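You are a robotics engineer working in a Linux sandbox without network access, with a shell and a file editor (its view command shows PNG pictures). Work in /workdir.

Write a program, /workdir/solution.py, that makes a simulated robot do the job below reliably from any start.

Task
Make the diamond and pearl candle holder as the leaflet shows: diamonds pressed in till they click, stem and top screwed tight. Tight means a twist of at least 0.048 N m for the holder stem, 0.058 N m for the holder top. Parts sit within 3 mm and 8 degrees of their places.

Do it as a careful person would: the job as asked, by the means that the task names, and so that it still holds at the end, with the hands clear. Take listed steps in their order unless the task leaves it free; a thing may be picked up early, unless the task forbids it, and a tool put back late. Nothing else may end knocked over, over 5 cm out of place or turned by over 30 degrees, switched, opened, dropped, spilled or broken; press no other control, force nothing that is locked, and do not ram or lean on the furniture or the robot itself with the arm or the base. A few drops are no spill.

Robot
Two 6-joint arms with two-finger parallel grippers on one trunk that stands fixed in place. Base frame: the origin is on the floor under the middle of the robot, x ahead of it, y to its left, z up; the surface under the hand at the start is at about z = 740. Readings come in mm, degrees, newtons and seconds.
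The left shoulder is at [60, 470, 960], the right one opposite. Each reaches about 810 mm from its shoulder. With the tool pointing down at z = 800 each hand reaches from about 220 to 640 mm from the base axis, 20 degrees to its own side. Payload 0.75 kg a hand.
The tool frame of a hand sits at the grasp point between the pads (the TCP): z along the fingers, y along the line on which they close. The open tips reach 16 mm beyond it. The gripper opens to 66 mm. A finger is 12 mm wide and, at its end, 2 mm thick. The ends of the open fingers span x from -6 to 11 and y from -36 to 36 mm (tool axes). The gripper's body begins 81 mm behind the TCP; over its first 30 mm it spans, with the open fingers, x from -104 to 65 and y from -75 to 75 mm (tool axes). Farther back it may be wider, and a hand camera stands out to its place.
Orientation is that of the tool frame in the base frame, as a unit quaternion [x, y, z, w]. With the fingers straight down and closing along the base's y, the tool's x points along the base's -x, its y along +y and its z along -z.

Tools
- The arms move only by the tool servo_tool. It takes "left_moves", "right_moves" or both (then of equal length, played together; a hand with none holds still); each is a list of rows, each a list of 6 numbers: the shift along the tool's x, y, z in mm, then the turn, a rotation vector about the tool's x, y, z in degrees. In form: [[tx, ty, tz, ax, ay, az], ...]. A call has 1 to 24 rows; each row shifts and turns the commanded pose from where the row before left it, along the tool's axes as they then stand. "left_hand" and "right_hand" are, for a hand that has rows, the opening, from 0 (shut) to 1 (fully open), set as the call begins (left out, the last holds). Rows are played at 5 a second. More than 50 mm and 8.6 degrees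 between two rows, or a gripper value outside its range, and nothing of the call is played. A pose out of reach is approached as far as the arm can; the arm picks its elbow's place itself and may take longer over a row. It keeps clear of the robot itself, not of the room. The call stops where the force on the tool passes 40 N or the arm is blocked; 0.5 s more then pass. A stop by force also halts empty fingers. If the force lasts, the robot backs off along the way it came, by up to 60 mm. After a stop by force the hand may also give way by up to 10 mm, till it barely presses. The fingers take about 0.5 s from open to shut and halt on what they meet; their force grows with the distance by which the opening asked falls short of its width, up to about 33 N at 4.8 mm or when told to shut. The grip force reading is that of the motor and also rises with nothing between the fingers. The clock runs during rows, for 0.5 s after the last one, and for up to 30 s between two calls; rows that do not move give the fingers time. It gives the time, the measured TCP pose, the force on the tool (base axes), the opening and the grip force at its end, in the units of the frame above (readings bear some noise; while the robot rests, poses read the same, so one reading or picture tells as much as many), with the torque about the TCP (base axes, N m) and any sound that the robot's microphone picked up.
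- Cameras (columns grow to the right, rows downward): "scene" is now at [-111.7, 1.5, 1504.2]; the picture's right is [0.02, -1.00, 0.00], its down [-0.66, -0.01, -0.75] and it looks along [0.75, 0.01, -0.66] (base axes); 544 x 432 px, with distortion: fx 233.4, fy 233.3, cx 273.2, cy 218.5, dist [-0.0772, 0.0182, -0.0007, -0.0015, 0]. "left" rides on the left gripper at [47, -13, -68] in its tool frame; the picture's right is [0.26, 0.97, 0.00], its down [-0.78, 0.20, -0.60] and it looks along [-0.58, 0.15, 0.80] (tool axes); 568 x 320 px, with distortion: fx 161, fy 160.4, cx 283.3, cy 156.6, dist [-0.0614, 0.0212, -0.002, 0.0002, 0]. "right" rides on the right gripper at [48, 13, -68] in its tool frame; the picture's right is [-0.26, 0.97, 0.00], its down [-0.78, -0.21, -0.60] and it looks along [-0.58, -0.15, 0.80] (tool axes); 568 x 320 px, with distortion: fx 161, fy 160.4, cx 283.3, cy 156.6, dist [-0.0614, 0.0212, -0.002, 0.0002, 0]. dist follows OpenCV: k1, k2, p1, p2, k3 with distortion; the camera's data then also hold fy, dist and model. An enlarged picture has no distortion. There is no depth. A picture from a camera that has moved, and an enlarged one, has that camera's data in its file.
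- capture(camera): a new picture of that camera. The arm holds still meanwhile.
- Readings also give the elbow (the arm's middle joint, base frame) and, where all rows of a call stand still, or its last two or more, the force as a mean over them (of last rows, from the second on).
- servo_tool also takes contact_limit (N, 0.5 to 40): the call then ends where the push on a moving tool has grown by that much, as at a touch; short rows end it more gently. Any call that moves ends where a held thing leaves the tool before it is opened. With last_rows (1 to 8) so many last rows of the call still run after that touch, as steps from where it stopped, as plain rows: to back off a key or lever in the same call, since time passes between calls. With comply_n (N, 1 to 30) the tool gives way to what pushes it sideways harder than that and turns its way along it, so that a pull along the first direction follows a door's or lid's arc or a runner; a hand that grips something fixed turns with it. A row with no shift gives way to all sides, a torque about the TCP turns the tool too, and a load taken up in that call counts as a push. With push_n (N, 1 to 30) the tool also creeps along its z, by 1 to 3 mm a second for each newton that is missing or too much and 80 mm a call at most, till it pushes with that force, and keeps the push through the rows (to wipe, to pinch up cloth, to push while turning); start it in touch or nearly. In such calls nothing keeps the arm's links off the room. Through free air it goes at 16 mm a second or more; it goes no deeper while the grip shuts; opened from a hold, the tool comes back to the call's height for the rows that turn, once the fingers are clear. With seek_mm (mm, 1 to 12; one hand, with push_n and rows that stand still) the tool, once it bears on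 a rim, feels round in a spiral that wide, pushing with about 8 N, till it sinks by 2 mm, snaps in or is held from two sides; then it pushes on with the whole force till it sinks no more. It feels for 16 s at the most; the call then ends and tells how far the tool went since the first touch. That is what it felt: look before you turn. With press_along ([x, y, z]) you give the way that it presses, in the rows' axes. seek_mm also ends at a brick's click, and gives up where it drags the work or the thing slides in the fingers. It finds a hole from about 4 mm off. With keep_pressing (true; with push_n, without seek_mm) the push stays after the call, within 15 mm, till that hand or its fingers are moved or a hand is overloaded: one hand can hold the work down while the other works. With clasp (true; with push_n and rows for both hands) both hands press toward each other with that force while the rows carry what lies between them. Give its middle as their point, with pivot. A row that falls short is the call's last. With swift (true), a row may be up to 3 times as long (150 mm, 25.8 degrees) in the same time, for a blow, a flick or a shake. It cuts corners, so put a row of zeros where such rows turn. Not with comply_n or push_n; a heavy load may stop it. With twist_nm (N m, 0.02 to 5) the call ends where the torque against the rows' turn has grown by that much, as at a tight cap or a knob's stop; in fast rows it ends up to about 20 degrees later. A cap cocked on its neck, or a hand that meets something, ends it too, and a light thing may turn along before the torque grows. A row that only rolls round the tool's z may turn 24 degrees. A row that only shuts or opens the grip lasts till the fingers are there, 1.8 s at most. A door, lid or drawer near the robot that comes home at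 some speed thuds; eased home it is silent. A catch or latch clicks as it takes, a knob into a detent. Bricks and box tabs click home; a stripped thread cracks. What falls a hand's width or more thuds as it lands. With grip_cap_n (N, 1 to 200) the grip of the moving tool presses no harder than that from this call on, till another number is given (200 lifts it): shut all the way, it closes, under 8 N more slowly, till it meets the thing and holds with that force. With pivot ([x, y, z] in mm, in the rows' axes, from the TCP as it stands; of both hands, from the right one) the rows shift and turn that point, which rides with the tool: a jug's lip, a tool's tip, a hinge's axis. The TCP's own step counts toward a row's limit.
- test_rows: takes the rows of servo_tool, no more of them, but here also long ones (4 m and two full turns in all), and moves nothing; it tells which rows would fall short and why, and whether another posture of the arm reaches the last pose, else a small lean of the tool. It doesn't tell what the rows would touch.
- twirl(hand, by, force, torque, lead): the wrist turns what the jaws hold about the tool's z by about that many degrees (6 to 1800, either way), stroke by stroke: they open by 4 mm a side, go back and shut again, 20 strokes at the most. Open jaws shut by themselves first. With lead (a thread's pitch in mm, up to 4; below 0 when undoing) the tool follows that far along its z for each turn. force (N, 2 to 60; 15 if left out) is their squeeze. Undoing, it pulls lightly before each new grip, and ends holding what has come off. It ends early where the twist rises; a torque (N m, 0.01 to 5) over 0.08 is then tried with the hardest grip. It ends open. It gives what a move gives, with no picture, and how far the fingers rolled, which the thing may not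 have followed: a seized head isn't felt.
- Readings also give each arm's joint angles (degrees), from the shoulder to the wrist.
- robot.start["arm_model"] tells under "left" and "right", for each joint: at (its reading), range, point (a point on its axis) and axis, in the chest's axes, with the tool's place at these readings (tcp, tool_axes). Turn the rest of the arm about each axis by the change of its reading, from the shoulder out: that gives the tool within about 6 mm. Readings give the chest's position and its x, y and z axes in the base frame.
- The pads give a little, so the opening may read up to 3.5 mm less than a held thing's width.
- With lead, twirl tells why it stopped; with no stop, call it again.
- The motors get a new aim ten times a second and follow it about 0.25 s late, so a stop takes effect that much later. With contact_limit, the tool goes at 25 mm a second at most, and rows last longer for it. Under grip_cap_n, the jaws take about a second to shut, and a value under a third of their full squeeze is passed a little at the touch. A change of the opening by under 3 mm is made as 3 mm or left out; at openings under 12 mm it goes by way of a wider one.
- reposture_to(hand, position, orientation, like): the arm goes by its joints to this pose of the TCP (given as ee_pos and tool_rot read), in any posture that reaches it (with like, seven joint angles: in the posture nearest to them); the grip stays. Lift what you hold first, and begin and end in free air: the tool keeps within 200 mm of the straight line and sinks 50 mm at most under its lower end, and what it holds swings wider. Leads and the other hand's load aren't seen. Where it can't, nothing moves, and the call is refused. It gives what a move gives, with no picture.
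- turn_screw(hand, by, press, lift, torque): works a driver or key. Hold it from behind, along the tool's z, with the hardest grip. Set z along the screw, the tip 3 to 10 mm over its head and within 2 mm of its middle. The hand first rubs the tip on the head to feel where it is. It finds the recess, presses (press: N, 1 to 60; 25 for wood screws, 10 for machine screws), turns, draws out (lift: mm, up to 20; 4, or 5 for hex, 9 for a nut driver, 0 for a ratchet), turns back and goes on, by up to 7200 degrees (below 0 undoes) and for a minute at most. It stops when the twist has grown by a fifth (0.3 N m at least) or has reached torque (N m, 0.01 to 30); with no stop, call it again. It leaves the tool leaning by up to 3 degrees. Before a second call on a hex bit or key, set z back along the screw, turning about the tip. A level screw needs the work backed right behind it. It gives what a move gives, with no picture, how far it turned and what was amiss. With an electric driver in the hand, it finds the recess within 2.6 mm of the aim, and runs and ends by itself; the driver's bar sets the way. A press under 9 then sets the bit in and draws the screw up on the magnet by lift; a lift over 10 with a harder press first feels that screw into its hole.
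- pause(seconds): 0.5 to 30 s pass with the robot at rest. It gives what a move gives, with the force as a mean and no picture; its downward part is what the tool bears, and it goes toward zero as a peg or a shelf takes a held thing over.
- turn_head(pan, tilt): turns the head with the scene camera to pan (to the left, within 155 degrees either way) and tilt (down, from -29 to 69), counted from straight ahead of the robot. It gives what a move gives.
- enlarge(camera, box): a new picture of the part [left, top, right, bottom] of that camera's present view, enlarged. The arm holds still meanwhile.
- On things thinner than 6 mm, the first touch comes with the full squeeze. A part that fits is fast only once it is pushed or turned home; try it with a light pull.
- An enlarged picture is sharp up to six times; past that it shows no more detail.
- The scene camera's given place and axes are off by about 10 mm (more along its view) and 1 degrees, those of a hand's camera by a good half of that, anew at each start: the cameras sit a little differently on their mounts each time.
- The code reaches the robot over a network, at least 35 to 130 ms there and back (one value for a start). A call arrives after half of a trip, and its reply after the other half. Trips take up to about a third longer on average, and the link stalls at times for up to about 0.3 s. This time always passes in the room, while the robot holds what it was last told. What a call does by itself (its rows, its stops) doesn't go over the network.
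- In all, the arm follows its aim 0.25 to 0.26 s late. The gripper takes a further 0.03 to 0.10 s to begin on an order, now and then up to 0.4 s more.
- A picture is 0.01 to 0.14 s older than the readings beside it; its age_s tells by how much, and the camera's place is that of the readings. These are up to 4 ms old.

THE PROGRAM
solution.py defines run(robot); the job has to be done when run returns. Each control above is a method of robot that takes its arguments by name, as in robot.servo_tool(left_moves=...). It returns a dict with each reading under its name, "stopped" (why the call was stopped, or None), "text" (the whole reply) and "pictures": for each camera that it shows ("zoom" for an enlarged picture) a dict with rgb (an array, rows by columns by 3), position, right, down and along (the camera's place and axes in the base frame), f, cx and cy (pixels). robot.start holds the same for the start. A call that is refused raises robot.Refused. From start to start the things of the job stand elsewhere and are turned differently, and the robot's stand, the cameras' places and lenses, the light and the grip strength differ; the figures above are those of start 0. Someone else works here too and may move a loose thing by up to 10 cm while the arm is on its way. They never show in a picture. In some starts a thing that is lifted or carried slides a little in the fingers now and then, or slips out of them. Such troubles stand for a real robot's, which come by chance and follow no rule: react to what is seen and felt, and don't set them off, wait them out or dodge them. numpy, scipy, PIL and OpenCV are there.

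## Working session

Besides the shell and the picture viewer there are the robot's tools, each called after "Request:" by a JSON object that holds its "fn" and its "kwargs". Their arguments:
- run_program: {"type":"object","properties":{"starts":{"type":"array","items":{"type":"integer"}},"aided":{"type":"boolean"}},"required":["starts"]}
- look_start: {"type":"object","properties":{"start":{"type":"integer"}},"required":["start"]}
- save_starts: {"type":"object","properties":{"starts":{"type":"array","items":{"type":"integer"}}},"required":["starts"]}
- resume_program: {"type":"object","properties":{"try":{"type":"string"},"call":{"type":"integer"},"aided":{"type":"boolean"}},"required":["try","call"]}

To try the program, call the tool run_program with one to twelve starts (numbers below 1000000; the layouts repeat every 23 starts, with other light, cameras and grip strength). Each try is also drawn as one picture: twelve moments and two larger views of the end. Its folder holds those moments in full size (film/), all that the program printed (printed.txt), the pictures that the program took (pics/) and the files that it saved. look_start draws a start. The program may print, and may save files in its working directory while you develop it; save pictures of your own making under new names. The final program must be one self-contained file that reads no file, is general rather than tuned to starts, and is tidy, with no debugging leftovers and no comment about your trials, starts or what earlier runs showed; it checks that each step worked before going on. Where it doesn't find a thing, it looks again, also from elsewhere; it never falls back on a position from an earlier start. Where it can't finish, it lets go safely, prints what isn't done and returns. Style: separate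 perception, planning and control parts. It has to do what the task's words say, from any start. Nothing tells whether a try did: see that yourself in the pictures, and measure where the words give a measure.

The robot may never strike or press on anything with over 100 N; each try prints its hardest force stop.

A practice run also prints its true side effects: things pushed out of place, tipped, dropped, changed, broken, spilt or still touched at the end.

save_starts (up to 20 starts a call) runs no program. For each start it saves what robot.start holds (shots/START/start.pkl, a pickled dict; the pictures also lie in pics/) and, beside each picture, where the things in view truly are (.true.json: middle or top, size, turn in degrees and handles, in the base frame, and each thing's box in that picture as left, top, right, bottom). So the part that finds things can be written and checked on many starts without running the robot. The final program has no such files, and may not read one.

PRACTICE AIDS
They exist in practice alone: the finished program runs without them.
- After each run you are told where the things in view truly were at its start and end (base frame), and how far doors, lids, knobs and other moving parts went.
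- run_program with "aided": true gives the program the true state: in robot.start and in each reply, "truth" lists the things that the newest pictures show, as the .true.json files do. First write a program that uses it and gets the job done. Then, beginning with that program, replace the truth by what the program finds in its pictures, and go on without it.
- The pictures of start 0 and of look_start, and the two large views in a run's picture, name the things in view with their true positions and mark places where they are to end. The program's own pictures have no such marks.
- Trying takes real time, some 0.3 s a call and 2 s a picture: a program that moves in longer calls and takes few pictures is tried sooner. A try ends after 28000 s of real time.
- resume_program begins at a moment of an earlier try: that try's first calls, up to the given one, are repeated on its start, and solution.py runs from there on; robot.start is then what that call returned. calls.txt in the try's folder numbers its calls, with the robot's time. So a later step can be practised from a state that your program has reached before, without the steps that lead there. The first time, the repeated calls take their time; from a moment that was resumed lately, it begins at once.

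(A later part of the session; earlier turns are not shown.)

```bash
cd /workdir; cat src/50_arm* src/30_survey*
```

```text
# ======================================================================================
# Control: the arms and cameras
# ======================================================================================

STILL = [0.0] * 6


class Link:
    """Makes the robot move, and keeps what its replies have told."""

    def __init__(self, robot):
        self.robot, self.reply, self.heard = robot, robot.start, ""
        self.known = set()  # the sides whose commanded pose is known; any stop changes that of both

    def call(self, control, **arguments):
        self.reply = getattr(self.robot, control)(**arguments)
        self.heard += str(self.reply.get("heard", ""))
        if self.reply["stopped"]:
            self.known.clear()
        return self.reply


class Arm:
    """One arm, commanded in true poses: it makes up for its joints' offsets, sag and friction."""

    # How far a joint trails its command, in degrees: with its weight (per N m) and against its travel.
    SAG = np.array([0.0, 0.136, 0.11, 0.6, 0.6, 0.0])
    DRAG = np.array([0.15, 0.17, 0.33, 0.16, 0.18, 0.2])
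    DRAG_PER_LOAD = np.array([0.0, 0.077, 0.0, 0.0, 0.0, 0.0])
    GIVE = np.array([0.4, 0.2, 0.17, 0.9, 0.9, 0.0])  # degrees for each N m of a push
    SLACK = np.array([0.06, 0.06, 0.1, 0.15, 0.15, 0.4])  # errors that are not worth a move

    def __init__(self, link, side, calibration):
        self.link, self.side, self.calibration = link, side, calibration
        self.sign = 1 if side == "left" else -1
        self.kinematics = calibration.kinematics[side]
        self.lens = link.robot.start["pictures"][side]
        self.held = self.command = self.order = None

    @property
    def read_joints(self):
        return np.array(self.link.reply[self.side + "_joint angles"])[Kinematics.JOINTS]

    @property
    def gap(self):
        return self.link.reply[self.side + "_finger_gap"]

    @property
    def pose(self):
        return self.calibration.true_pose(self.side, read_pose(self.link.reply, self.side), self.read_joints)

    @property
    def joints(self):
        rough = self.read_joints + self.calibration.joint_errors(self.side, self.read_joints)
        fine = self.kinematics.solve(self.pose, rough)
        return fine if fine is not None and np.abs(fine - rough).max() < 0.5 else rough

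    def lead(self, q, way):
        """How far the command has to lie beyond q for the joints to come to rest there, travelling that way."""
        loads = self.kinematics.loads(q)
        return way * (self.DRAG + self.DRAG_PER_LOAD * np.abs(loads)) - self.SAG * loads

    def rows_for(self, order):
        """Rows that command some true joint angles."""
        self.order = order
        return self.rows_to(self.kinematics.forward(order - self.calibration.joint_errors(self.side, order)))

    def rows_to(self, target):
        """Rows that take the commanded pose to `target`, rounded as the robot rounds them."""
        step = difference(target, self.command)
        rows = []
        for left in range(math.ceil(max(np.linalg.norm(step[3:]) / 48, np.linalg.norm(step[:3]) / 8.2, 1)), 0, -1):
            move = inverse(self.command) @ blend(self.command, target, 1 / left)
            row = np.round(np.r_[move[:3, 3], rotation_vector(move[:3, :3])], 1)
            self.command = self.command @ pose(rotation(row[3:]), row[:3])
            rows.append(row.tolist())
        return rows

    def play(self, rows, gap=None, **options):
        """Plays rows, in as many calls as it takes, until one is stopped."""
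        if gap is not None:
            options[self.side + "_hand"] = float(np.clip(gap / OPENING, 0, 1))
        for i in range(0, len(rows), 24):
            if self.link.call("servo_tool", **{self.side + "_moves": rows[i:i + 24]}, **options)["stopped"]:
                break
        return self.link.reply

    def follow(self, path, gap=None, **options):
        """Goes through joint angles, one row each, and comes to rest."""
        self.synchronise()
        start = self.joints
        path = np.array([start] + list(path))
        moving = np.abs(path - start).max(0) > self.SLACK
        before, rows, way = self.order, [], np.sign(path[-1] - start)
        for last, q in zip(path, path[1:]):
            way = np.where(np.abs(q - last) > 0.08, np.sign(q - last), way)
            rows += self.rows_for(np.where(moving, q + self.lead(q, way), before))
        return self.play(rows + [STILL], gap, **options)

    def solve(self, poses):
        """Joint angles for some poses in a row, as far as they are in reach."""
        path = [self.joints]
        for T in poses:
            if (q := self.kinematics.solve(T, path[-1])) is None:
                break
            path.append(q)
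        return path[1:]

    def move(self, target, step=7.0):
        """Goes straight to a pose, by up to `step` mm a row."""
        start = self.pose
        way = difference(target, start)
        count = math.ceil(max(np.linalg.norm(way[3:]) / step, np.linalg.norm(way[:3]) / min(step, 6), 1))
        return self.follow(self.solve(blend(start, target, k / count) for k in range(1, count + 1)))

    def rise(self, height):
        return self.move(shifted(self.pose, Z * height))

    def miss(self, target, point):
        """How far a point that rides with the tool is from where it would be at some pose."""
        return transform(self.pose, point) - transform(target, point)

    def aim(self, target, point, tolerance, back=Z, tries=4):
        """Comes onto a pose from `back`, and again while a point of the tool lands too far to one side."""
        for attempt in range(tries):
            if attempt or np.linalg.norm(self.miss(target, point)) > 13:
                reply = self.move(shifted(target, back * 8))
                if reply["stopped"]:
                    break
            reply = self.move(target, 4.6)
            if reply["stopped"] or np.linalg.norm(np.cross(self.miss(target, point), back)) < tolerance:
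                break
        return reply

    def turn_about(self, point, angle, step, **options):
        """Rolls the tool about a line along its z axis, keeping up its push. Returns the reply and the turn made."""
        start, q, rows = self.pose @ pose(position=point), self.joints, []
        ahead = self.order - q
        for part in np.linspace(0, angle, math.ceil(abs(angle) / step) + 1)[1:]:
            q = self.kinematics.solve(start @ pose(rotation(Z * part)) @ pose(position=-point), q)
            rows += self.rows_for(q + ahead)
        before = self.read_joints[5]
        return self.play(rows, **options), abs(self.read_joints[5] - before)

    def press(self, force, point=(0, 0, 0), rows=6, rest=2, **options):
        """Leans straight down with a point of the tool, harder by about that many newtons."""
        self.synchronise()
        before = self.order
        extra = self.GIVE * self.kinematics.torques(self.joints, -Z * force, transform(self.pose, point))
        ramp = [row for k in range(1, rows + 1) for row in self.rows_for(before + extra * k / rows)]
        return self.play(ramp + [STILL] * rest, **options)

    def ease(self):
        """Stops leaning on anything."""
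        if self.side in self.link.known:
            self.play(self.rows_for(self.joints + self.lead(self.joints, np.zeros(6))))
        self.synchronise()

    def synchronise(self):
        """Commands the pose at which the arm stands, if it is not known what has been commanded."""
        if self.side not in self.link.known:
            q = self.joints
            self.order = q + self.lead(q, np.zeros(6))
            self.command = self.kinematics.forward(self.order - self.calibration.joint_errors(self.side, q))
            self.link.known.add(self.side)
            self.link.call("reposture_to", hand=self.side, position=self.command[:3, 3].tolist(),
                           orientation=Rotation.from_matrix(self.command[:3, :3]).as_quat().tolist())

    def set_gap(self, gap, rows=4, **options):
        return self.play([STILL] * rows, gap, **options)

    def holds(self):
        return self.held is not None and self.gap > 0.6 * self.held.kind.width

    def view(self, picture):
        tool = np.array(self.link.reply[self.side + "_ee_pos"])
        return self.calibration.place(View(picture, self.side, tool, self.read_joints, self.gap))

    def outlook(self, T):
        """The whole view, without its picture, that the camera has at some tool pose."""
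        whole = View(self.lens, self.side)
        whole.T = T @ self.calibration.mount(self.side)
        return whole

    def zoom(self, points):
        """An enlarged picture that holds some points."""
        reply = self.link.robot.enlarge(camera=self.side, box=zoom_box(self.outlook(self.pose), points))
        return self.view(reply["pictures"]["zoom"])


def zoom_box(view, points):
    """The box of a whole picture, of the same proportions, to enlarge so as to see some points."""
    pixels = view.project(points)
    low, high, size = pixels.min(0), pixels.max(0), np.array([view.width, view.height], float)
    extent = size * np.clip(((high - low) / size).max(), 1 / 6.5, 0.6)
    corner = np.clip((low + high - extent) / 2, 0, size - extent)
    return [int(round(c)) for c in (*corner, *(corner + extent))]


# ======================================================================================
# Perception: the whole table, from the head's camera
# ======================================================================================

WORK_AREA = ((240.0, 800.0), (-590.0, 590.0))
TILES = [box((x - 140, x + 140), (y - 155, y + 155), (TABLE + 10,)) for x in (350, 610) for y in (420, 140, -140, -420)]
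MAP_SCALE = 1.25  # pixels per millimetre of the table
LEAST_SHARE = 0.11  # of an outline that has to match for a closer look to be worth while


def overhead(whole, tiles):
    """Joins the head camera's pictures into one that looks straight down from the same eye."""
    (near, far), (right, left) = WORK_AREA
    x, y, z = whole.eye
    rows, columns = int((far - near) * MAP_SCALE), int((left - right) * MAP_SCALE)
    view = View({"rgb": np.zeros((rows, columns, 3), np.uint8), "position": whole.eye, "right": -Y, "down": -X,
                 "along": -Z, "f": (z - TABLE) * MAP_SCALE, "cx": (left - y) * MAP_SCALE,
                 "cy": (far - x) * MAP_SCALE}, "scene")
    view.stated, view.turn = whole.stated, inverse(whole.T) @ view.T
    points = view.on_plane(np.dstack(np.meshgrid(np.arange(columns), np.arange(rows))), TABLE).astype(np.float32)
    base = sample(whole.rgb, whole.project(points)).astype(np.float32)
    total, weight = 1e-3 * base, np.full((rows, columns, 1), 1e-3, np.float32)
    for tile in tiles:
        pixels = tile.project(points)
        border = np.minimum(pixels - 2, [tile.width - 3, tile.height - 3] - pixels).min(2)
        inside = border > 0
        colours = sample(tile.rgb, pixels)[inside].astype(np.float32)
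        share = np.minimum(border[inside], 40)[:, None] ** 2 / 400
        total[inside] += share * colours * np.median(base[inside] / np.maximum(colours, 1), 0)
        weight[inside] += share
    view.rgb = np.clip(total / weight, 0, 255).astype(np.uint8)
    return view


def find_stands(view):
    """The fits of the two dark stands, by kind, as far as they are seen."""
    found = {}
    for darkness in (0.42, 0.33, 0.52):
        for pixels in blobs(opened(view.gray < darkness * np.median(view.gray), 6), 12000 * MAP_SCALE**2):
            centre, _, angle = cv2.minAreaRect(view.on_plane(pixels, TABLE + 7)[:, :2].astype(np.float32))
            options = [(fit_shape([view], kind.shape, flat_pose(*centre, angle + turn), (1.5, 1.5, 5, 15, 15, 15),
                                  (10, 6, 4, 2.5, 1.5)), kind) for kind in STANDS for turn in (0, 90)]
            fit, kind = max(options, key=lambda option: option[0].support - abs(option[0].T[2, 3] - TABLE) / 150)
            if fit.support > (found[kind].support if kind in found else 0.5):
                found[kind] = fit
        if len(found) == len(STANDS):
            break
    return found


def balanced(view):
    """The picture in units of the table's colour, smoothed a little."""
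    rgb = cv2.GaussianBlur(view.rgb, (0, 0), 0.8).astype(np.float32)
    table = view.gray[::4, ::4] > 0.6 * np.percentile(view.gray, 80)
    return rgb / np.median(rgb[::4, ::4][table], 0)


def hue_masks(view):
    red, green, blue = cv2.split(balanced(view) + 0.02)
    return {
        "purple": (blue > 1.17 * green) & (red > 1.05 * green) & (blue > 0.55),
        "pink": (red > 1.3 * green) & (red > 1.1 * blue) & (blue > 0.85 * green) & (red > 0.45),
        "cream": (red > np.where(red > 1.04 * blue, 0.9, 1.2)) & (red < 1.2 * green) & (blue > 0.7 * red),
        "tan": (red > 1.45 * blue) & (green > 1.15 * blue) & (red > 0.5),
    }


def find_leaflet(view):
    """A box that holds the leaflet, or None."""
    red, _, blue = cv2.split(balanced(view))
    paper = opened(closed(red > np.where(red > 1.07 * blue, 1.05, 1.4), 6), 9)
    pieces = [pixels for pixels in blobs(paper, 900 * MAP_SCALE**2) if pixels[:, 1].min() < 10]
    if not pieces:
        return None
    corners = view.on_plane(cv2.convexHull(np.vstack(pieces).astype(np.int32))[:, 0], TABLE)
    yaw = min(np.arange(-40, 40, 0.5), key=lambda yaw: (corners.mean(0) - corners).dot(heading(yaw)).max())
    depth, across = corners @ heading(yaw), corners @ heading(yaw + 90)
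    edge = across[depth < depth.min() + 25]
    middle = heading(yaw) * (depth.min() + 97) + heading(yaw + 90) * (edge.min() + edge.max()) / 2
    return Solid(shifted(flat_pose(*middle[:2], yaw), Z * 150), (100, max(np.ptp(edge) / 2, 420 - np.ptp(edge) / 2) + 12, 150))


class Search:
    """Looks for parts in one wide picture, striking out whatever it has accounted for."""

    def __init__(self, view, scene):
        self.view, self.scene, self.hues = view, scene, hue_masks(view)
        self.scale = view.scale(view.on_plane(np.array([view.width, view.height]) / 2, TABLE))
        self.edges = EdgeMap(view, min(MAP_SCALE / self.scale, 1.0))
        self.open, self.matches = np.ones((view.height, view.width), bool), {}
        for wall in scene.walls:
            points = transform(wall.T, box(*[np.linspace(-h, h, 21) for h in wall.half]))
            if len(ahead := points[unit(points - view.eye) @ view.T[:3, 2] > 0.35]):
                self.strike(silhouette(view, ahead))
        outlines = np.zeros((view.height, view.width), np.uint8)
        for stand, T in scene.stands.items():
            seen = fit_shape([view], stand.shape, T, (0.3, 0.3, 1, 5, 5, 1), (5, 3, 2)).T
            corners = transform(seen, stand.shape.solids[0])
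            cv2.polylines(outlines, [hull(view, corners), hull(view, corners[1::2])], True, 1, int(5 * self.scale))
        self.edges.erase(outlines > 0)
        sharp = (view.sharpness > 3.6) & (outlines == 0)
        self.busy = closed(sharp | self.hues["purple"] | self.hues["pink"], 9 * self.scale)

    def strike(self, mask):
        self.open &= ~mask
        self.edges.erase(mask)
        self.matches = {key: found for key, found in self.matches.items()
                        if not any(mask[inside].any() for _, _, inside in found)}

    def account_for(self, part):
        pieces = [part.outline(1.5)] if part.kind is not STEM else [
            transform(part.T, corners * [1.4, 1.4, 1.02]) for corners in STEM.shape.solids]
        for points in pieces:
            self.strike(silhouette(self.view, points))

    def best(self, kind):
        """The likeliest place of a part of some kind: how well it matches there, and the part."""
        found, mask = [], self.busy & self.open
        for pixels in blobs(opened(mask, 30 * self.scale) if kind is FOOT else mask, 3 * kind.radius * self.scale**2):
            if kind.hue:
                pixels = pixels[self.hues[kind.hue][pixels[:, 1], pixels[:, 0]]]
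            if len(pixels) > 40 * self.scale**2 and np.ptp(pixels, axis=0).max() > kind.radius * self.scale:
                key = kind, pixels.tobytes()
                self.matches[key] = self.matches.get(key) or self.match(kind, pixels)
                found += self.matches[key]
        found = [match for match in found if not self.scene.ruled_out(match[1])]
        return max(found, key=lambda match: match[0], default=(0.0, None))[:2]

    def match(self, kind, pixels):
        view, found = self.view, []
        places = view.on_plane(pixels, TABLE + min(kind.radius, 20))
        middle, span = (places.min(0) + places.max(0)) / 2, np.ptp(places, axis=0) / 2
        span = np.full(2, 18.0) if kind is FOOT else span + (6 if kind.ball else 0.3 * kind.radius)
        shifts = box(*[np.arange(-s, s, 1 / MAP_SCALE) for s in span[:2]], (0,))
        poses = [pose(R, view.on_plane(view.project(middle), TABLE + kind.height(angle_between(R[:, 2], Z))))
                 for R in kind.orientations({FOOT: 4, STEM: 8}.get(kind, 18))]
        matches = match_shape([self.edges], kind.shape, poses, shifts)
        for _, share, T in matches[:2] + [match for match in matches[2:] if match[2][2, 2] > 0.99][:1]:
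            pixel, upright = view.project(T[:3, 3]), T[2, 2] > 0.99
            level = self.scene.level(view.on_plane(pixel, T[2, 3] + 12))
            if upright and kind in (DIAMOND, STEM):
                level, share = max(level - 7.5, TABLE), share * (1.5 if kind is STEM and level > TABLE else 1)
            T = pose(T[:3, :3], view.on_plane(pixel, T[2, 3] + level - TABLE))
            part = Part(kind, fit_shape([view], kind.shape, T, (3, 3, 3, 3, 3, 0.5), (3, 2, 1.5), self.struck).T)
            inside = np.nonzero(silhouette(view, part.outline()))
            if len(inside[0]):
                hue = self.hues[kind.hue][inside].mean() / (0.6 if kind.ball else 0.2) if kind.hue else 1.0
                found.append((share * min(hue, 1.0) * self.open[inside].mean(), part, inside))
        return found

    def struck(self, view, points):
        pixels = np.clip(np.rint(view.project(points)).astype(int), 0, [view.width - 1, view.height - 1])
        return ~self.open[pixels[:, 1], pixels[:, 0]]

    def candidates(self, kind, most, least=LEAST_SHARE):
        """Up to so many likely parts of some kind, the likeliest first."""
        for _ in range(most):
            share, part = self.best(kind)
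            trace("  found", kind.name, round(share, 2), part and part.position)
            if share < least:
                break
            self.account_for(part)
            yield part

    def loose_parts(self, held):
        """The parts that are neither mounted nor, by their kinds, held."""
        for part in self.scene.holder():
            self.account_for(part)
        return [part for kind in (CANDLE, PINK_PEARL, BAND, TOP, STEM, WHITE_PEARL, DIAMOND)
                for part in self.candidates(kind, len(self.scene.free_seats(kind)) - held.count(kind))]

    def pegs(self):
        spots = [self.view.on_plane(pixels.mean(0), TABLE + 17)
                 for pixels in blobs(self.hues["tan"] & self.open, 20 * self.scale**2)]
        return [rod(5.5, TABLE, TABLE + 20.5, centre=spot[:2]) for spot in spots if self.scene.level(spot) > TABLE]
```

```bash
cd /workdir; ls runs | tail -12; cat dev/cases.py; cat dev/devlib.py dev/devrun.py; cat dev/x36.py; cat dev/f.sh
```

```text
035_start0
035_start1
035_start2
035_start3
036_start10
036_start11
036_start4
036_start5
036_start6
036_start7
036_start8
036_start9
exec(open('/workdir/dev/lib.py').read())
import __main__
def _singletons():
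    d={('g',k):v for k,v in globals().items() if isinstance(v,(type,Kind,Stand))}
    d.update({('seat',i):s for i,s in enumerate(SEATS)}); d['robot']=None; return d
class _Un(pickle.Unpickler):
    def persistent_load(s,k): return _singletons().get(k)
    def find_class(s,m,n): return globals()[n] if n in globals() and not m.startswith(('numpy','builtins','copyreg')) else super().find_class(m,n)
def fix(v):
    if isinstance(v.rgb,tuple): v.rgb=cv2.imdecode(np.frombuffer(v.rgb[1],np.uint8),1)
    return v
def case(f):
    c=_Un(open(f,'rb')).load()
    for v in ([c[0]] if isinstance(c[0],View) else c[3]): fix(v)
    for sc in c:
        if isinstance(sc,Scene) and isinstance(sc.mounted,list): sc.mounted={k:0.0 for k in sc.mounted}
    return c
def cases(pattern):
    for f in sorted(glob.glob('/workdir/runs/'+pattern)): yield f.split('runs/')[1].replace('/cases/',' ').replace('_start',' s')[:-4],case(f)
NAMES={'holder foot':'holder foot','white pearl':'large white pearl','pink pearl':'large pink pearl','pearl band':'pearl band','candle':'votive candle','diamond':'large diamond','holder stem':'holder stem','holder top':'holder top'}
OFFS={'holder foot':-9,'diamond':3.6,'candle':-7.6}
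def err(kind,T,truth):
    c=T[:3,3]-T[:3,2]*OFFS.get(kind.name,0); o=[t for t in truth or [] if t['name']==NAMES[kind.name]]
    if not o: return np.full(4,np.nan)
    t=min(o,key=lambda t:np.linalg.norm(np.array(t['centre'])-c)); tilt=angle_between(T[:3,2],Z); d=tilt-t['tilt']
    if kind.two_ended: d=min(d,180-tilt-t['tilt'],key=abs)
    return np.r_[c-t['centre'],wrap(azimuth_of(T[:3,0])-t['yaw'],60) if kind is FOOT else d]
def crop(v,c,r,items=(),size=260):
    p=v.project(np.array(c,float)); k=v.scale(np.array(c,float))*r*2/size
    M=np.array([[k,0,p[0]-k*size/2],[0,k,p[1]-k*size/2]]); im=cv2.warpAffine(v.rgb[...,::-1],M,(size,size),flags=cv2.INTER_CUBIC|cv2.WARP_INVERSE_MAP)
    for px,col in items:
        for u in (px-M[:,2])/k: cv2.circle(im,tuple(np.rint(u*16).astype(int)),12,col,-1,cv2.LINE_AA,4)
    return im
import pickle as _pickle, time as _time
np.set_printoptions(precision=2,suppress=True,linewidth=200)
DOWN=np.diag([-1.,1,-1])
def ori(yaw=0,pitch=0,roll=0): return rotation([0,0,yaw])@DOWN@rotation([0,pitch,0])@rotation([roll,0,0])
_out=None
def P(*a):
    global _out
    if _out is None: _out=open('o.txt','w')
    print(*a,file=_out,flush=True)
def trace(*a): P(*a)
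def _strip(r):
    r=dict(r); r['pictures']={k:{a:b for a,b in p.items() if a!='rgb'} for k,p in (r.get('pictures') or {}).items()}; return r
class Logged:
    def __init__(s,robot):
        s._r=robot; s.start=robot.start; s.Refused=robot.Refused; s._f=open('log.pks','wb'); s.n=0; s.last=robot.start; s.truth=robot.start.get('truth'); s.time=0
        _pickle.dump(('start',{},_strip(robot.start)),s._f)
    def __getattr__(s,name):
        def call(**kw):
            s.n+=1
            try: r=getattr(s._r,name)(**kw)
            except s.Refused as e:
                _pickle.dump((name,kw,str(e)),s._f); s._f.flush(); raise
            _pickle.dump((name,kw,_strip(r)),s._f); s._f.flush(); s.last=r; s.time=r.get('time',s.time)
            if r.get('truth') is not None: s.truth=r['truth']
            return r
        return call


# ---------------- development wrapper
import os as _os, io as _io, traceback as _tb
_R=None; _n=[0]; _t0=_time.process_time(); _w0=_time.time()
def P(*a):
    global _out
    if _out is None: _out=open('o.txt','w')
    print('[%d]'%(_R.n+_R.base) if _R else '',*a,file=_out,flush=True)
_NAMES={'holder foot':'holder foot','white pearl':'large white pearl','pink pearl':'large pink pearl','pearl band':'pearl band','candle':'votive candle','diamond':'large diamond','holder stem':'holder stem','holder top':'holder top'}
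_OFF={'holder foot':-9,'diamond':3.6,'candle':-7.6}
def _truth(part,T):
    c=T[:3,3]-T[:3,2]*_OFF.get(part.kind.name,0); o=[t for t in _R.fresh or [] if t['name']==_NAMES[part.kind.name]]
    if not o: return ''
    t=min(o,key=lambda t:np.linalg.norm(np.array(t['centre'])-c))
    return 'err %s truetilt %s'%((c-np.array(t['centre'])).round(1),t['tilt'])+(' yawerr %.0f'%wrap(azimuth_of(T[:3,0])-t['yaw'],60) if part.kind is FOOT else '')
def _draw(name,views,shape,T,T0=None):
    ims=[]
    for v in views:
        im=cv2.resize(v.rgb[...,::-1],None,fx=1,fy=1)
        for U,c in((T0,(0,0,255)),(T,(0,255,0))):
            if U is None: continue
            for u in visible_contour(v,shape,U).pixels[::2]: cv2.circle(im,tuple(np.rint(u*16).astype(int)),10,c,-1,cv2.LINE_AA,4)
        ims.append(im)
    _os.makedirs('fits',exist_ok=True); cv2.imwrite('fits/%04d_%s.jpg'%(_R.n+_R.base,name.split()[0]),np.hstack(ims))
def trace_fit(name,fit,part,views,frame=np.eye(4)):
    T=frame@fit.T
    P(name,'sup %.2f n %d'%(fit.support,fit.count),'at',T[:3,3].round(1),'tilt %.0f'%angle_between(T[:3,2],Z),'moved',(fit.T[:3,3]-part.position).round(1),'%.0f deg'%angle_between(fit.T[:3,2],part.axis),_truth(part,T))
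    _draw(name,views,part.kind.shape,T)
    _os.makedirs('cases',exist_ok=True)
    _dump((name,fit,Part(part.kind,part.T.copy()),views,_J.scene,_R.fresh,[a.held for a in _J.rig.arms]),'cases/%04d_%s.pkl'%(_R.n+_R.base,name.split()[0]),True)
def trace_trouble(t): P('TROUBLE',t,'' if isinstance(t,Trouble) else _tb.format_exc())
def trace_view(v):
    _os.makedirs('fits',exist_ok=True); cv2.imwrite('fits/%04d_map.jpg'%(_R.n+_R.base),v.rgb[...,::-1])
    _os.makedirs('cases',exist_ok=True); _dump((v,_J.scene,_R.whole if v.camera=='scene' else _R.fresh),'cases/%04d_map.pkl'%(_R.n+_R.base),True)
def trace_truth(name,arm,T,point=(0,0,0)):
    P(name,'miss',arm.miss(T,point).round(1),'F',_R.readings[arm.side+'_force'],'gap',arm.gap,_R.readings['stopped'] or '')
def trace_turn(name,arm,reply):
    extra=''
    if _R.truth is not None:
        _R.capture(camera='scene'); t={u['name']:u for u in _R.fresh}; f=t.get('holder foot')
        extra=' '.join('%s %s yaw %.0f t%s'%(k[7:],t[k]['centre'],wrap(t[k]['yaw']-(f['yaw'] if f and k!='holder foot' else 0)),t[k]['tilt']) for k in('holder foot','holder stem','holder top') if k in t and t[k]['centre'][0]<430)
    P(name,arm.pose[:3,3].round(1),'F',reply[arm.side+'_force'],'Mz',reply[arm.side+'_wrist_torque'][2],'gap',arm.gap,(reply['stopped'] or '')[:60],extra)
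def _singletons():
    d={('g',k):v for k,v in globals().items() if isinstance(v,(type,Kind,Stand))and getattr(v,'__module__',None)==Kind.__module__}
    d.update({('seat',i):s for i,s in enumerate(SEATS)}); d['robot']=_R; return d
class _Pk(_pickle.Pickler):
    def persistent_id(s,o): return s.ids.get(id(o))
    def reducer_override(s,o):
        if isinstance(o,Search): return (type(None),())
        if isinstance(o,View):
            st={k:v for k,v in o.__dict__.items() if k not in('gray','gradient','grain','sharpness')}
            st['rgb']=None if not s.rgb else ('png',cv2.imencode('.png',o.rgb)[1].tobytes()); return (object.__new__,(View,),st)
        return NotImplemented
class _Un(_pickle.Unpickler):
    def persistent_load(s,k): return _singletons()[k]
def _dump(o,f,rgb=False):
    with open(f,'wb') as h: p=_Pk(h); p.ids={id(v):k for k,v in _singletons().items()}; p.rgb=rgb; p.dump(o)
def trace_step(job):
    k=len(job.steps); P('=== STEP',14-k,job.steps[0] and job.steps[0].name,'t %.0f cpu %.0f wall %.0f'%(_R.time,_time.process_time()-_t0,_time.time()-_w0))
    _dump((job,_R.n+_R.base,_R.readings),'step%02d.pkl'%(14-k))
class Logged2(Logged):
    base=0; fresh=None; whole=None
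    def __getattr__(s,name):
        call=Logged.__getattr__(s,name)
        def f(**kw):
            r=call(**kw)
            if name in('capture','enlarge'): s.fresh=r.get('truth')
            else: s.readings=r
            if name=='capture': s.whole=r.get('truth')
            return r
        return f
_run=run
def run(robot):
    global _R,_J
    _R=Logged2(robot); _R.readings=robot.start
    if RESUME and robot.start.get('time',1)>0:
        _J,_R.base,_=_Un(open('/workdir/runs/'+RESUME,'rb')).load()
    else: _J=Job(_R)
    try: _J.run()
    except Exception: P(_tb.format_exc()); raise
    P('END t %.0f cpu %.0f wall %.0f'%(_R.time,_time.process_time()-_t0,_time.time()-_w0),'left',len(_J.steps))
_mount=Job.mount
def _m(self,kind):
    if not getattr(self,'swept',0) and _os.getcwd()[-1] in '47':
        self.swept=1; self.rig.survey(); P('SWEEP')
        for p in self.rig.sweep(DIAMOND): P('swept',p.position,_truth(p,p.T))
    _mount(self,kind)
Job.mount=_m
f () 
{ 
    awk -F'[][]' -v a=$2 -v b=$3 '$2>=a && $2<=b' runs/$1/o.txt | grep -v "found\|\] holder" | cut -c1-${4:-190}
}
```

```bash
cd /workdir; sed -n 1,400p src/20_vision.py | grep -n "^def \|^class \|    def \|\"\"\"" | head -90; cat dev/t33.py
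```

```text
6:class View:
7:    """One picture with its lens and the pose `T` of its camera (x right, y down, z ahead)."""
9:    def __init__(self, picture, camera, tool=None, joints=None, gap=None):
23:    def gray(self):
27:    def gradient(self):
28:        """The slope of the brightness, or where that is steeper of the pink and purple hue."""
37:    def grain(self):
38:        """Size of the gradients that noise alone makes."""
42:    def sharpness(self):
43:        """By how many grains an edge is steeper than its surroundings; small for shadows."""
48:    def eye(self):
51:    def project(self, points, T=None):
63:    def ray(self, pixel):
64:        """Direction in the base frame of a pixel of an enlarged picture."""
68:    def on_plane(self, pixel, height):
72:    def scale(self, point):
73:        """Pixels per millimetre at a point."""
76:    def contains(self, pixels, border=3):
80:    def covered(self, points, margin=1.0, behind=True):
81:        """Which points the camera's own hand hides; with `behind`, also those that have it as backdrop."""
92:def sample(image, pixels):
93:    """Image values at an array of fractional pixel positions."""
99:def blobs(mask, least):
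100:    """The pixels (column, row) of each connected part of a mask that has at least so many, largest first."""
110:def disc(radius):
115:def opened(mask, radius):
119:def closed(mask, radius):
123:def hull(view, points):
127:def silhouette(view, points):
132:class Rim:
133:    """A circular edge about a body's z axis, seen from above (`face` 1), below (-1) or both (0)."""
143:class Shape:
144:    """What a thing looks like: the outline of some convex solids and some rims inside it."""
152:    def contour(self, view, T):
153:        """The edges that a view shows of it in the pose T."""
158:        def flatten(points):
197:def depth_in_convex(polygon, points):
204:class Contour:
211:    def __len__(self):
214:    def where(self, keep):
218:def visible_contour(view, shape, T, hidden=None):
225:def edge_strength(view, pixels, normals, contrast):
226:    """How clearly the picture changes across the given normals, in units of its grain."""
234:def saturate(strength, half=4.0):
238:def nearest_edges(view, contour, reach, quiet):
239:    """For each contour point the distance in pixels to the likeliest edge, and a weight for it.
242:    """
261:def nudged(T, step):
262:    """A pose turned about its origin (degrees, base axes) and shifted."""
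266:def difference(T, origin):
267:    """The step that `nudged` needs to take `origin` to `T`."""
272:class Fit:
279:    def merit(self):
280:        """Grows with each edge point that is explained and falls with each that is missing."""
287:def fit_shape(views, shape, T, doubt, reaches=(3, 2, 1.2, 0.8), hidden=None, prior=None):
288:    """Moves a shape onto the edges in some views.
292:    """
310:def edge_equations(view, shape, T, reach, hidden):
311:    """For each contour point: how it moves with the pose, how far its edge lies, and what that is worth."""
326:def locate(view, shape, T, doubt, finest, hidden=None):
327:    """Like `fit_shape` for a pose that is only roughly known: tries several starts and keeps the best."""
336:class EdgeMap:
337:    """A reduced picture that tells, for each of some directions, how near an edge of that direction runs."""
341:    def __init__(self, view, shrink):
357:    def direction(self, normals):
360:    def cells(self, pixels):
363:    def erase(self, mask):
364:        """Makes some pixels count neither for nor against a match."""
368:    def scores(self, contour, moves):
369:        """The mean match of a contour after each of some moves, in pixels."""
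381:def match_shape(edge_maps, shape, poses, shifts):
382:    """For each pose the shift, out of many, that suits the edges best: (score, share, pose), best first."""
exec(open('/workdir/dev/cases.py').read())
rng=np.random.default_rng(0); R=[]
for n,(name,fit,part,views,scene,truth,helds) in cases(sys.argv[1]+'/cases/*_holder.pkl'):
    v=views[0]; h=helds[SIDES.index(v.camera)]; o=[h.moved(v.hand)] if h else []; m=scene.mounted
    if len(m)<7: continue
    if not any(p.kind is TOP for p in o+m) and rng.random()<.6: continue
    T=flattened(fit.T); out=[]
    Qs=[flat_pose(*(T[:2,3]+heading(rng.uniform(0,360))[:2]*rng.uniform(12,45)),azimuth_of(T[:3,0])+rng.uniform(-30,30)) for _ in range(4)]
    for c in (True,False):
        TOP.clear=c
        f=measure_holder(v,T,m,o); g=max(measure_holder(v,Q,m,o).support for Q in Qs)
        out+=['| %.2f n%4d false %.2f'%(f.support,f.count,g),err(FOOT,f.T,truth).round(1)]
    print(n[4:-7],len(m),h.kind.name[-5:] if h else '-----',*out)
```

```bash
cd /workdir; sed -n 1,400p src/20_vision.py
```

```text
# ======================================================================================
# Perception: pictures and the fitting of shapes to their edges
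# ======================================================================================


class View:
    """One picture with its lens and the pose `T` of its camera (x right, y down, z ahead)."""

    def __init__(self, picture, camera, tool=None, joints=None, gap=None):
        self.camera, self.tool, self.joints, self.gap = camera, tool, joints, gap
        self.rgb = np.asarray(picture["rgb"])
        self.height, self.width = self.rgb.shape[:2]
        self.focal = np.array([picture["f"], picture.get("fy", picture["f"])], float)
        self.centre = np.array([picture["cx"], picture["cy"]], float)
        self.distortion = np.array(picture.get("dist", np.zeros(5)), float)
        axes = np.array([picture["right"], picture["down"], picture["along"]], float).T
        self.stated = pose(Rotation.from_matrix(axes).as_matrix(), picture["position"])
        self.T = self.stated
        self.turn = np.eye(4)  # of the picture's axes from the camera's, where it has been redrawn
        self.hand = None

    @cached_property
    def gray(self):
        return cv2.cvtColor(self.rgb, cv2.COLOR_RGB2GRAY).astype(np.float32)

    @cached_property
    def gradient(self):
        """The slope of the brightness, or where that is steeper of the pink and purple hue."""
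        slopes = []
        for layer in (self.gray, self.rgb @ np.float32([0.3, -0.6, 0.3])):
            smooth = cv2.GaussianBlur(layer, (0, 0), 0.9)
            slopes.append(np.dstack([cv2.Sobel(smooth, cv2.CV_32F, *d, scale=1 / 8) for d in ((1, 0), (0, 1))]))
        light, hue = ((slope**2).sum(2, keepdims=True) for slope in slopes)
        return np.where(hue > np.maximum(light, 2.0), slopes[1], slopes[0])

    @cached_property
    def grain(self):
        """Size of the gradients that noise alone makes."""
        return max(float(np.percentile(np.linalg.norm(self.gradient, axis=2), 35)), 0.25)

    @cached_property
    def sharpness(self):
        """By how many grains an edge is steeper than its surroundings; small for shadows."""
        broad = cv2.GaussianBlur(self.gradient, (0, 0), 2.5)
        return (np.linalg.norm(self.gradient, axis=2) - 1.15 * np.linalg.norm(broad, axis=2)) / self.grain

    @property
    def eye(self):
        return self.T[:3, 3]

    def project(self, points, T=None):
        T = self.T if T is None else T
        v = (np.asarray(points, float) - T[:3, 3]) @ T[:3, :3]
        depth = np.maximum(v[..., 2], 1.0)
        x, y = np.clip(v[..., 0] / depth, -3, 3), np.clip(v[..., 1] / depth, -3, 3)
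        k1, k2, p1, p2, _ = self.distortion
        r = x * x + y * y
        k = 1 + k1 * r + k2 * r * r
        u = x * k + 2 * p1 * x * y + p2 * (r + 2 * x * x)
        w = y * k + p1 * (r + 2 * y * y) + 2 * p2 * x * y
        return np.stack([u, w], -1) * self.focal + self.centre

    def ray(self, pixel):
        """Direction in the base frame of a pixel of an enlarged picture."""
        flat = (np.asarray(pixel, float) - self.centre) / self.focal
        return unit(np.concatenate([flat, np.ones_like(flat[..., :1])], -1) @ self.T[:3, :3].T)

    def on_plane(self, pixel, height):
        ray = self.ray(pixel)
        return self.eye + ray * ((height - self.eye[2]) / ray[..., 2])[..., None]

    def scale(self, point):
        """Pixels per millimetre at a point."""
        return self.focal[0] / max((point - self.eye) @ self.T[:3, 2], 1.0)

    def contains(self, pixels, border=3):
        u, v = pixels[..., 0], pixels[..., 1]
        return (u >= border) & (v >= border) & (u < self.width - border) & (v < self.height - border)

    def covered(self, points, margin=1.0, behind=True):
        """Which points the camera's own hand hides; with `behind`, also those that have it as backdrop."""
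        if self.hand is None:
            return np.zeros(len(points), bool)
        eye, ends = transform(inverse(self.hand), self.eye), transform(inverse(self.hand), points)
        length = np.linalg.norm(ends - eye, axis=1)
        reach = np.full(len(ends), 125.0) if behind else np.minimum(length - 2 * margin - 1, 125.0)
        along = 25 + (reach[:, None] - 25) * np.linspace(0, 1, 40)
        samples = eye + unit(ends - eye)[:, None] * along[..., None]
        return finger_distance(samples, self.gap).min(1) < margin


def sample(image, pixels):
    """Image values at an array of fractional pixel positions."""
    flat = pixels.reshape(-1, pixels.shape[-2], 2).astype(np.float32)
    parts = [cv2.remap(image, flat[i:i + 30000], None, cv2.INTER_LINEAR) for i in range(0, len(flat), 30000)]
    return np.concatenate(parts).reshape(pixels.shape[:-1] + image.shape[2:])


def blobs(mask, least):
    """The pixels (column, row) of each connected part of a mask that has at least so many, largest first."""
    count, labels, stats, _ = cv2.connectedComponentsWithStats(mask.astype(np.uint8))
    found = []
    for k in sorted(range(1, count), key=lambda k: -stats[k, 4]):
        left, top, width, height, area = stats[k]
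        if area >= least:
            found.append(np.argwhere(labels[top:top + height, left:left + width] == k)[:, ::-1] + [left, top])
    return found


def disc(radius):
    size = 2 * int(round(radius)) + 1
    return cv2.getStructuringElement(cv2.MORPH_ELLIPSE, (size, size))


def opened(mask, radius):
    return cv2.morphologyEx(mask.astype(np.uint8), cv2.MORPH_OPEN, disc(radius)) > 0


def closed(mask, radius):
    return cv2.morphologyEx(mask.astype(np.uint8), cv2.MORPH_CLOSE, disc(radius)) > 0


def hull(view, points):
    return cv2.convexHull(np.rint(view.project(points)).astype(np.int32))


def silhouette(view, points):
    return cv2.fillConvexPoly(np.zeros((view.height, view.width), np.uint8), hull(view, points), 1) > 0


@dataclass
class Rim:
    """A circular edge about a body's z axis, seen from above (`face` 1), below (-1) or both (0)."""

    radius: float
    height: float
    face: int = 0
    centre: tuple = (0.0, 0.0)
    inset: float = 0.0  # if given, it counts only where it runs that far inside the outline


@dataclass
class Shape:
    """What a thing looks like: the outline of some convex solids and some rims inside it."""

    solids: list
    rims: list = field(default_factory=list)
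    contrast: int = 0  # 1 where the outside is known to be the brighter side, -1 the darker
    spacing: float = 1.2
    quiet: float = 0.0  # how far around its outline no other edges are expected

    def contour(self, view, T):
        """The edges that a view shows of it in the pose T."""
        eye = transform(inverse(T), view.eye)
        ahead = unit(-eye)
        plane = turn_onto(Z, ahead)[:, :2]

        def flatten(points):
            d = points - eye
            return 1000 * (d @ plane) / np.maximum(d @ ahead, 1.0)[:, None]

        hulls = []
        for corners in self.solids:
            flat = flatten(corners)
            order = cv2.convexHull(flat.astype(np.float32), returnPoints=False)[:, 0]
            hulls.append((corners[order], flat[order]))
        depths = [np.linalg.norm(corners.mean(0) - eye) for corners in self.solids]
        points, tangents = [], []
        for i, (corners, _) in enumerate(hulls):
            sides = np.roll(corners, -1, 0) - corners
            ends = np.cumsum(np.linalg.norm(sides, axis=1))
            at = np.arange(self.spacing / 2, ends[-1], self.spacing)
            k = np.searchsorted(ends, at)
            P = corners[k] + sides[k] - unit(sides[k]) * (ends[k] - at)[:, None]
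            keep = np.ones(len(P), bool)
            for j, (_, flat) in enumerate(hulls):
                if depths[j] < depths[i]:
                    keep &= depth_in_convex(flat, flatten(P)) <= 0
            points.append(P[keep])
            tangents.append(unit(sides[k])[keep])
        count = sum(map(len, points))
        for rim in self.rims:
            above = 1 if eye[2] > rim.height else -1
            if rim.face * above >= 0:
                P = circle(rim.radius, rim.height, int(2 * np.pi * rim.radius / self.spacing), rim.centre)
                if rim.inset:
                    P = P[depth_in_convex(hulls[0][1], flatten(P)) * depths[0] > 1000 * rim.inset]
                points.append(P)
                tangents.append(-above * unit(np.cross(Z, P - [*rim.centre, rim.height])))
        points, tangents = np.vstack(points), np.vstack(tangents)
        pixels = view.project(transform(T, points))
        along = unit(view.project(transform(T, points + 0.1 * tangents)) - pixels)
        outer = np.arange(len(points)) < count
        return Contour(points, pixels, np.c_[along[:, 1], -along[:, 0]], self.contrast * outer, outer)


def depth_in_convex(polygon, points):
    sides = unit(np.roll(polygon, -1, 0) - polygon)
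    d = points[:, None] - polygon
    return (sides[:, 0] * d[..., 1] - sides[:, 1] * d[..., 0]).min(1)


@dataclass
class Contour:
    points: np.ndarray  # in the body's frame
    pixels: np.ndarray
    normals: np.ndarray  # outward, in the picture
    contrast: np.ndarray
    outer: np.ndarray  # which points belong to the outline

    def __len__(self):
        return len(self.points)

    def where(self, keep):
        return Contour(*(values[keep] for values in vars(self).values()))


def visible_contour(view, shape, T, hidden=None):
    contour = shape.contour(view, T)
    points = transform(T, contour.points)
    keep = view.contains(contour.pixels) & ~(hidden or View.covered)(view, points)
    return contour.where(keep)


def edge_strength(view, pixels, normals, contrast):
    """How clearly the picture changes across the given normals, in units of its grain."""
    g = sample(view.gradient, pixels)
    across = g[..., 0] * normals[..., 0] + g[..., 1] * normals[..., 1]
    along = g[..., 0] * normals[..., 1] - g[..., 1] * normals[..., 0]
    across = np.where(contrast == 0, np.abs(across), across * contrast)
    return np.maximum(across - 1.2 * np.abs(along), 0) / view.grain


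def saturate(strength, half=4.0):
    return strength**2 / (strength**2 + half**2)


def nearest_edges(view, contour, reach, quiet):
    """For each contour point the distance in pixels to the likeliest edge, and a weight for it.

    An edge counts as part of the outline only as far as no other follows within `quiet` pixels outside it.
    """
    step = max(0.5, reach / 24)
    offsets = np.arange(-reach - step, reach + 1.5 * step + quiet, step)
    pixels = contour.pixels[:, None] + offsets[:, None] * contour.normals[:, None]
    s = edge_strength(view, pixels, contour.normals[:, None], contour.contrast[:, None])
    s *= view.contains(pixels, 2)
    low, mid, high = s[:, :-2], s[:, 1:-1], s[:, 2:]
    peaks, offsets = mid * ((mid >= low) & (mid > high)), offsets[1:-1]
    beyond = np.zeros_like(peaks)
    for ahead in range(int(max(3.0, quiet / 4) / step), int(quiet / step)):
        beyond[:, :-ahead] = np.maximum(beyond[:, :-ahead], peaks[:, ahead:])
    outermost = 1 - 0.8 * saturate(np.maximum(beyond - 2, 0)) * contour.outer[:, None]
    merit = np.log1p(peaks / 2) * outermost * np.exp(-0.7 * (offsets / reach) ** 2) * (offsets <= reach + step / 2)
    k, i = merit.argmax(1), np.arange(len(s))
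    a, b, c = low[i, k], mid[i, k], high[i, k]
    distance = offsets[k] + step * np.clip(0.5 * (a - c) / np.minimum(a - 2 * b + c, -1e-6), -1, 1)
    return distance, saturate(b) * outermost[i, k] * (merit[i, k] > 0)


def nudged(T, step):
    """A pose turned about its origin (degrees, base axes) and shifted."""
    return pose(rotation(step[:3]) @ T[:3, :3], T[:3, 3] + step[3:])


def difference(T, origin):
    """The step that `nudged` needs to take `origin` to `T`."""
    return np.r_[rotation_vector(T[:3, :3] @ origin[:3, :3].T), T[:3, 3] - origin[:3, 3]]


@dataclass
class Fit:
    T: np.ndarray
    support: float  # share of the visible contour that lies on an edge
    information: np.ndarray
    count: int

    @property
    def merit(self):
        """Grows with each edge point that is explained and falls with each that is missing."""
        return (self.support - 0.3) * self.count


LOOSE = (5, 5, 5, 20, 20, 20)


def fit_shape(views, shape, T, doubt, reaches=(3, 2, 1.2, 0.8), hidden=None, prior=None):
    """Moves a shape onto the edges in some views.

    `doubt` tells how far it may stray from `prior` (or `T`): a covariance, or the spreads of three angles
    and three distances, in base axes. `reaches` are the search distances, in mm, of the successive rounds.
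    """
    prior = T if prior is None else prior
    doubt = np.asarray(doubt, float)
    stiffness = np.linalg.inv(doubt if doubt.ndim == 2 else np.diag(doubt**2))
    for reach in reaches:
        found = [edge_equations(view, shape, T, reach, hidden) for view in views]
        if not any(found):
            return Fit(T, 0.0, np.zeros((6, 6)), 0)
        J, gap, clarity, tolerance, precision = map(np.concatenate, zip(*filter(None, found)))
        offset, step = difference(T, prior), np.zeros(6)
        for widen in (3, 2, 1.4, 1, 1):
            w = clarity * precision / (1 + ((gap - J @ step) / (widen * tolerance)) ** 2) ** 2
            information = (J.T * w) @ J
            step = np.linalg.solve(information + stiffness, (J.T * w) @ gap - stiffness @ offset)
        T = nudged(T, step)
    return Fit(T, float(np.mean(clarity * (np.abs(gap - J @ step) < 1.5 * tolerance))), information, len(gap))


def edge_equations(view, shape, T, reach, hidden):
    """For each contour point: how it moves with the pose, how far its edge lies, and what that is worth."""
    contour = visible_contour(view, shape, T, hidden)
    if len(contour) < 6:
        return None
    points = transform(T, contour.points)
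    scale = view.scale(points.mean(0))
    gap, clarity = nearest_edges(view, contour, max(reach * scale, 2.0), shape.quiet * scale)
    slope = np.stack([((view.project(points + 0.05 * e) - contour.pixels) * contour.normals).sum(1) / 0.05
                      for e in (X, Y, Z)], 1)
    J = np.c_[np.radians(np.cross(points - T[:3, 3], slope)), slope]
    tolerance = max(reach * scale / 3, 0.6)
    precision = 1 / max(0.25 * scale, 0.5, tolerance) ** 2
    return J, gap, clarity, np.full(len(gap), tolerance), np.full(len(gap), precision)


def locate(view, shape, T, doubt, finest, hidden=None):
    """Like `fit_shape` for a pose that is only roughly known: tries several starts and keeps the best."""
    values, vectors = np.linalg.eigh(doubt[3:, 3:])
    spread, shares = math.sqrt(values.sum()), np.vstack([np.zeros(3), 1.8 * np.eye(3), -1.8 * np.eye(3), box(*[(-1.1, 1.1)] * 3)])
    starts = shares @ (doubt[:, 3:] @ vectors / np.sqrt(values)).T
    reaches = [finest * k for k in (16, 10, 6, 3.5) if finest * k < 4 * spread] + [2 * finest, 1.3 * finest, finest]
    fits = [fit_shape([view], shape, nudged(T, step), 9 * doubt, reaches, hidden, T) for step in starts]
    return max(fits, key=lambda fit: fit.support * min(fit.count, 60))


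class EdgeMap:
    """A reduced picture that tells, for each of some directions, how near an edge of that direction runs."""

    DIRECTIONS = 12

    def __init__(self, view, shrink):
        self.view, self.shrink = view, shrink
        dx, dy = (np.clip(10 * view.gradient[..., k] / view.grain, -3e4, 3e4).astype(np.int16) for k in (0, 1))
        rows, columns = np.nonzero((cv2.Canny(dx, dy, 22, 35, L2gradient=True) > 0) & (view.sharpness > 1.5))
        gradient = view.gradient[rows, columns]
        maps = np.zeros((self.DIRECTIONS, int(view.height * shrink) + 2, int(view.width * shrink) + 2), np.float32)
        at = self.direction(gradient), *self.cells(np.c_[rows, columns]).T
        np.maximum.at(maps, at, saturate(view.sharpness[rows, columns], 3.0))
        maps = np.maximum(maps, 0.8 * np.maximum(np.roll(maps, 1, 0), np.roll(maps, -1, 0)))
        for layer in maps:
            near = cv2.dilate(layer, np.ones((3, 3)))
            layer[:] = np.maximum.reduce([layer, 0.85 * near, 0.45 * cv2.dilate(near, disc(1))])
        self.maps = maps - 0.1 - cv2.blur(maps.mean(0), (7, 7))
        for end in finger_ends(view.gap) if view.hand is not None else ():
            self.erase(cv2.dilate(silhouette(view, transform(view.hand, end)).astype(np.uint8), disc(3)))

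    def direction(self, normals):
        return np.rint(np.arctan2(normals[:, 1], normals[:, 0]) / np.pi * self.DIRECTIONS).astype(int) % self.DIRECTIONS

    def cells(self, pixels):
        return np.rint(pixels * self.shrink).astype(int)

    def erase(self, mask):
        """Makes some pixels count neither for nor against a match."""
        rows, columns = self.cells(np.argwhere(mask)).T
        self.maps[:, rows, columns] = 0

    def scores(self, contour, moves):
        """The mean match of a contour after each of some moves, in pixels."""
        moves = self.cells(moves)
        low, size = moves.min(0), np.ptp(moves, axis=0) + 1
        corners = self.cells(contour.pixels) + low
        total = np.zeros(size[::-1], np.float32)
        for (x, y), direction in zip(corners.tolist(), self.direction(contour.normals).tolist()):
            left, top = max(-x, 0), max(-y, 0)
            patch = self.maps[direction, y + top:max(y + size[1], 0), x + left:max(x + size[0], 0)]
            total[top:top + patch.shape[0], left:left + patch.shape[1]] += patch
        return total[moves[:, 1] - low[1], moves[:, 0] - low[0]] / max(len(contour), 1)


def match_shape(edge_maps, shape, poses, shifts):
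    """For each pose the shift, out of many, that suits the edges best: (score, share, pose), best first."""
    found, moves = [], {}
    for T in poses:
        total, count = np.zeros(len(shifts), np.float32), 0
        for edges in edge_maps:
            view, key = edges.view, (edges, *T[:3, 3].round(-1))
            if key not in moves:
                moves[key] = view.project(T[:3, 3] + shifts) - view.project(T[:3, 3])
            contour = shape.contour(view, T)
            total += edges.scores(contour.where(slice(None, None, len(contour) // 120 + 1)), moves[key]) * len(contour)
            count += len(contour)
        found.append((float(total.max()), float(total.max()) / max(count, 1), shifted(T, shifts[total.argmax()])))
    return sorted(found, key=lambda match: -match[0])
```

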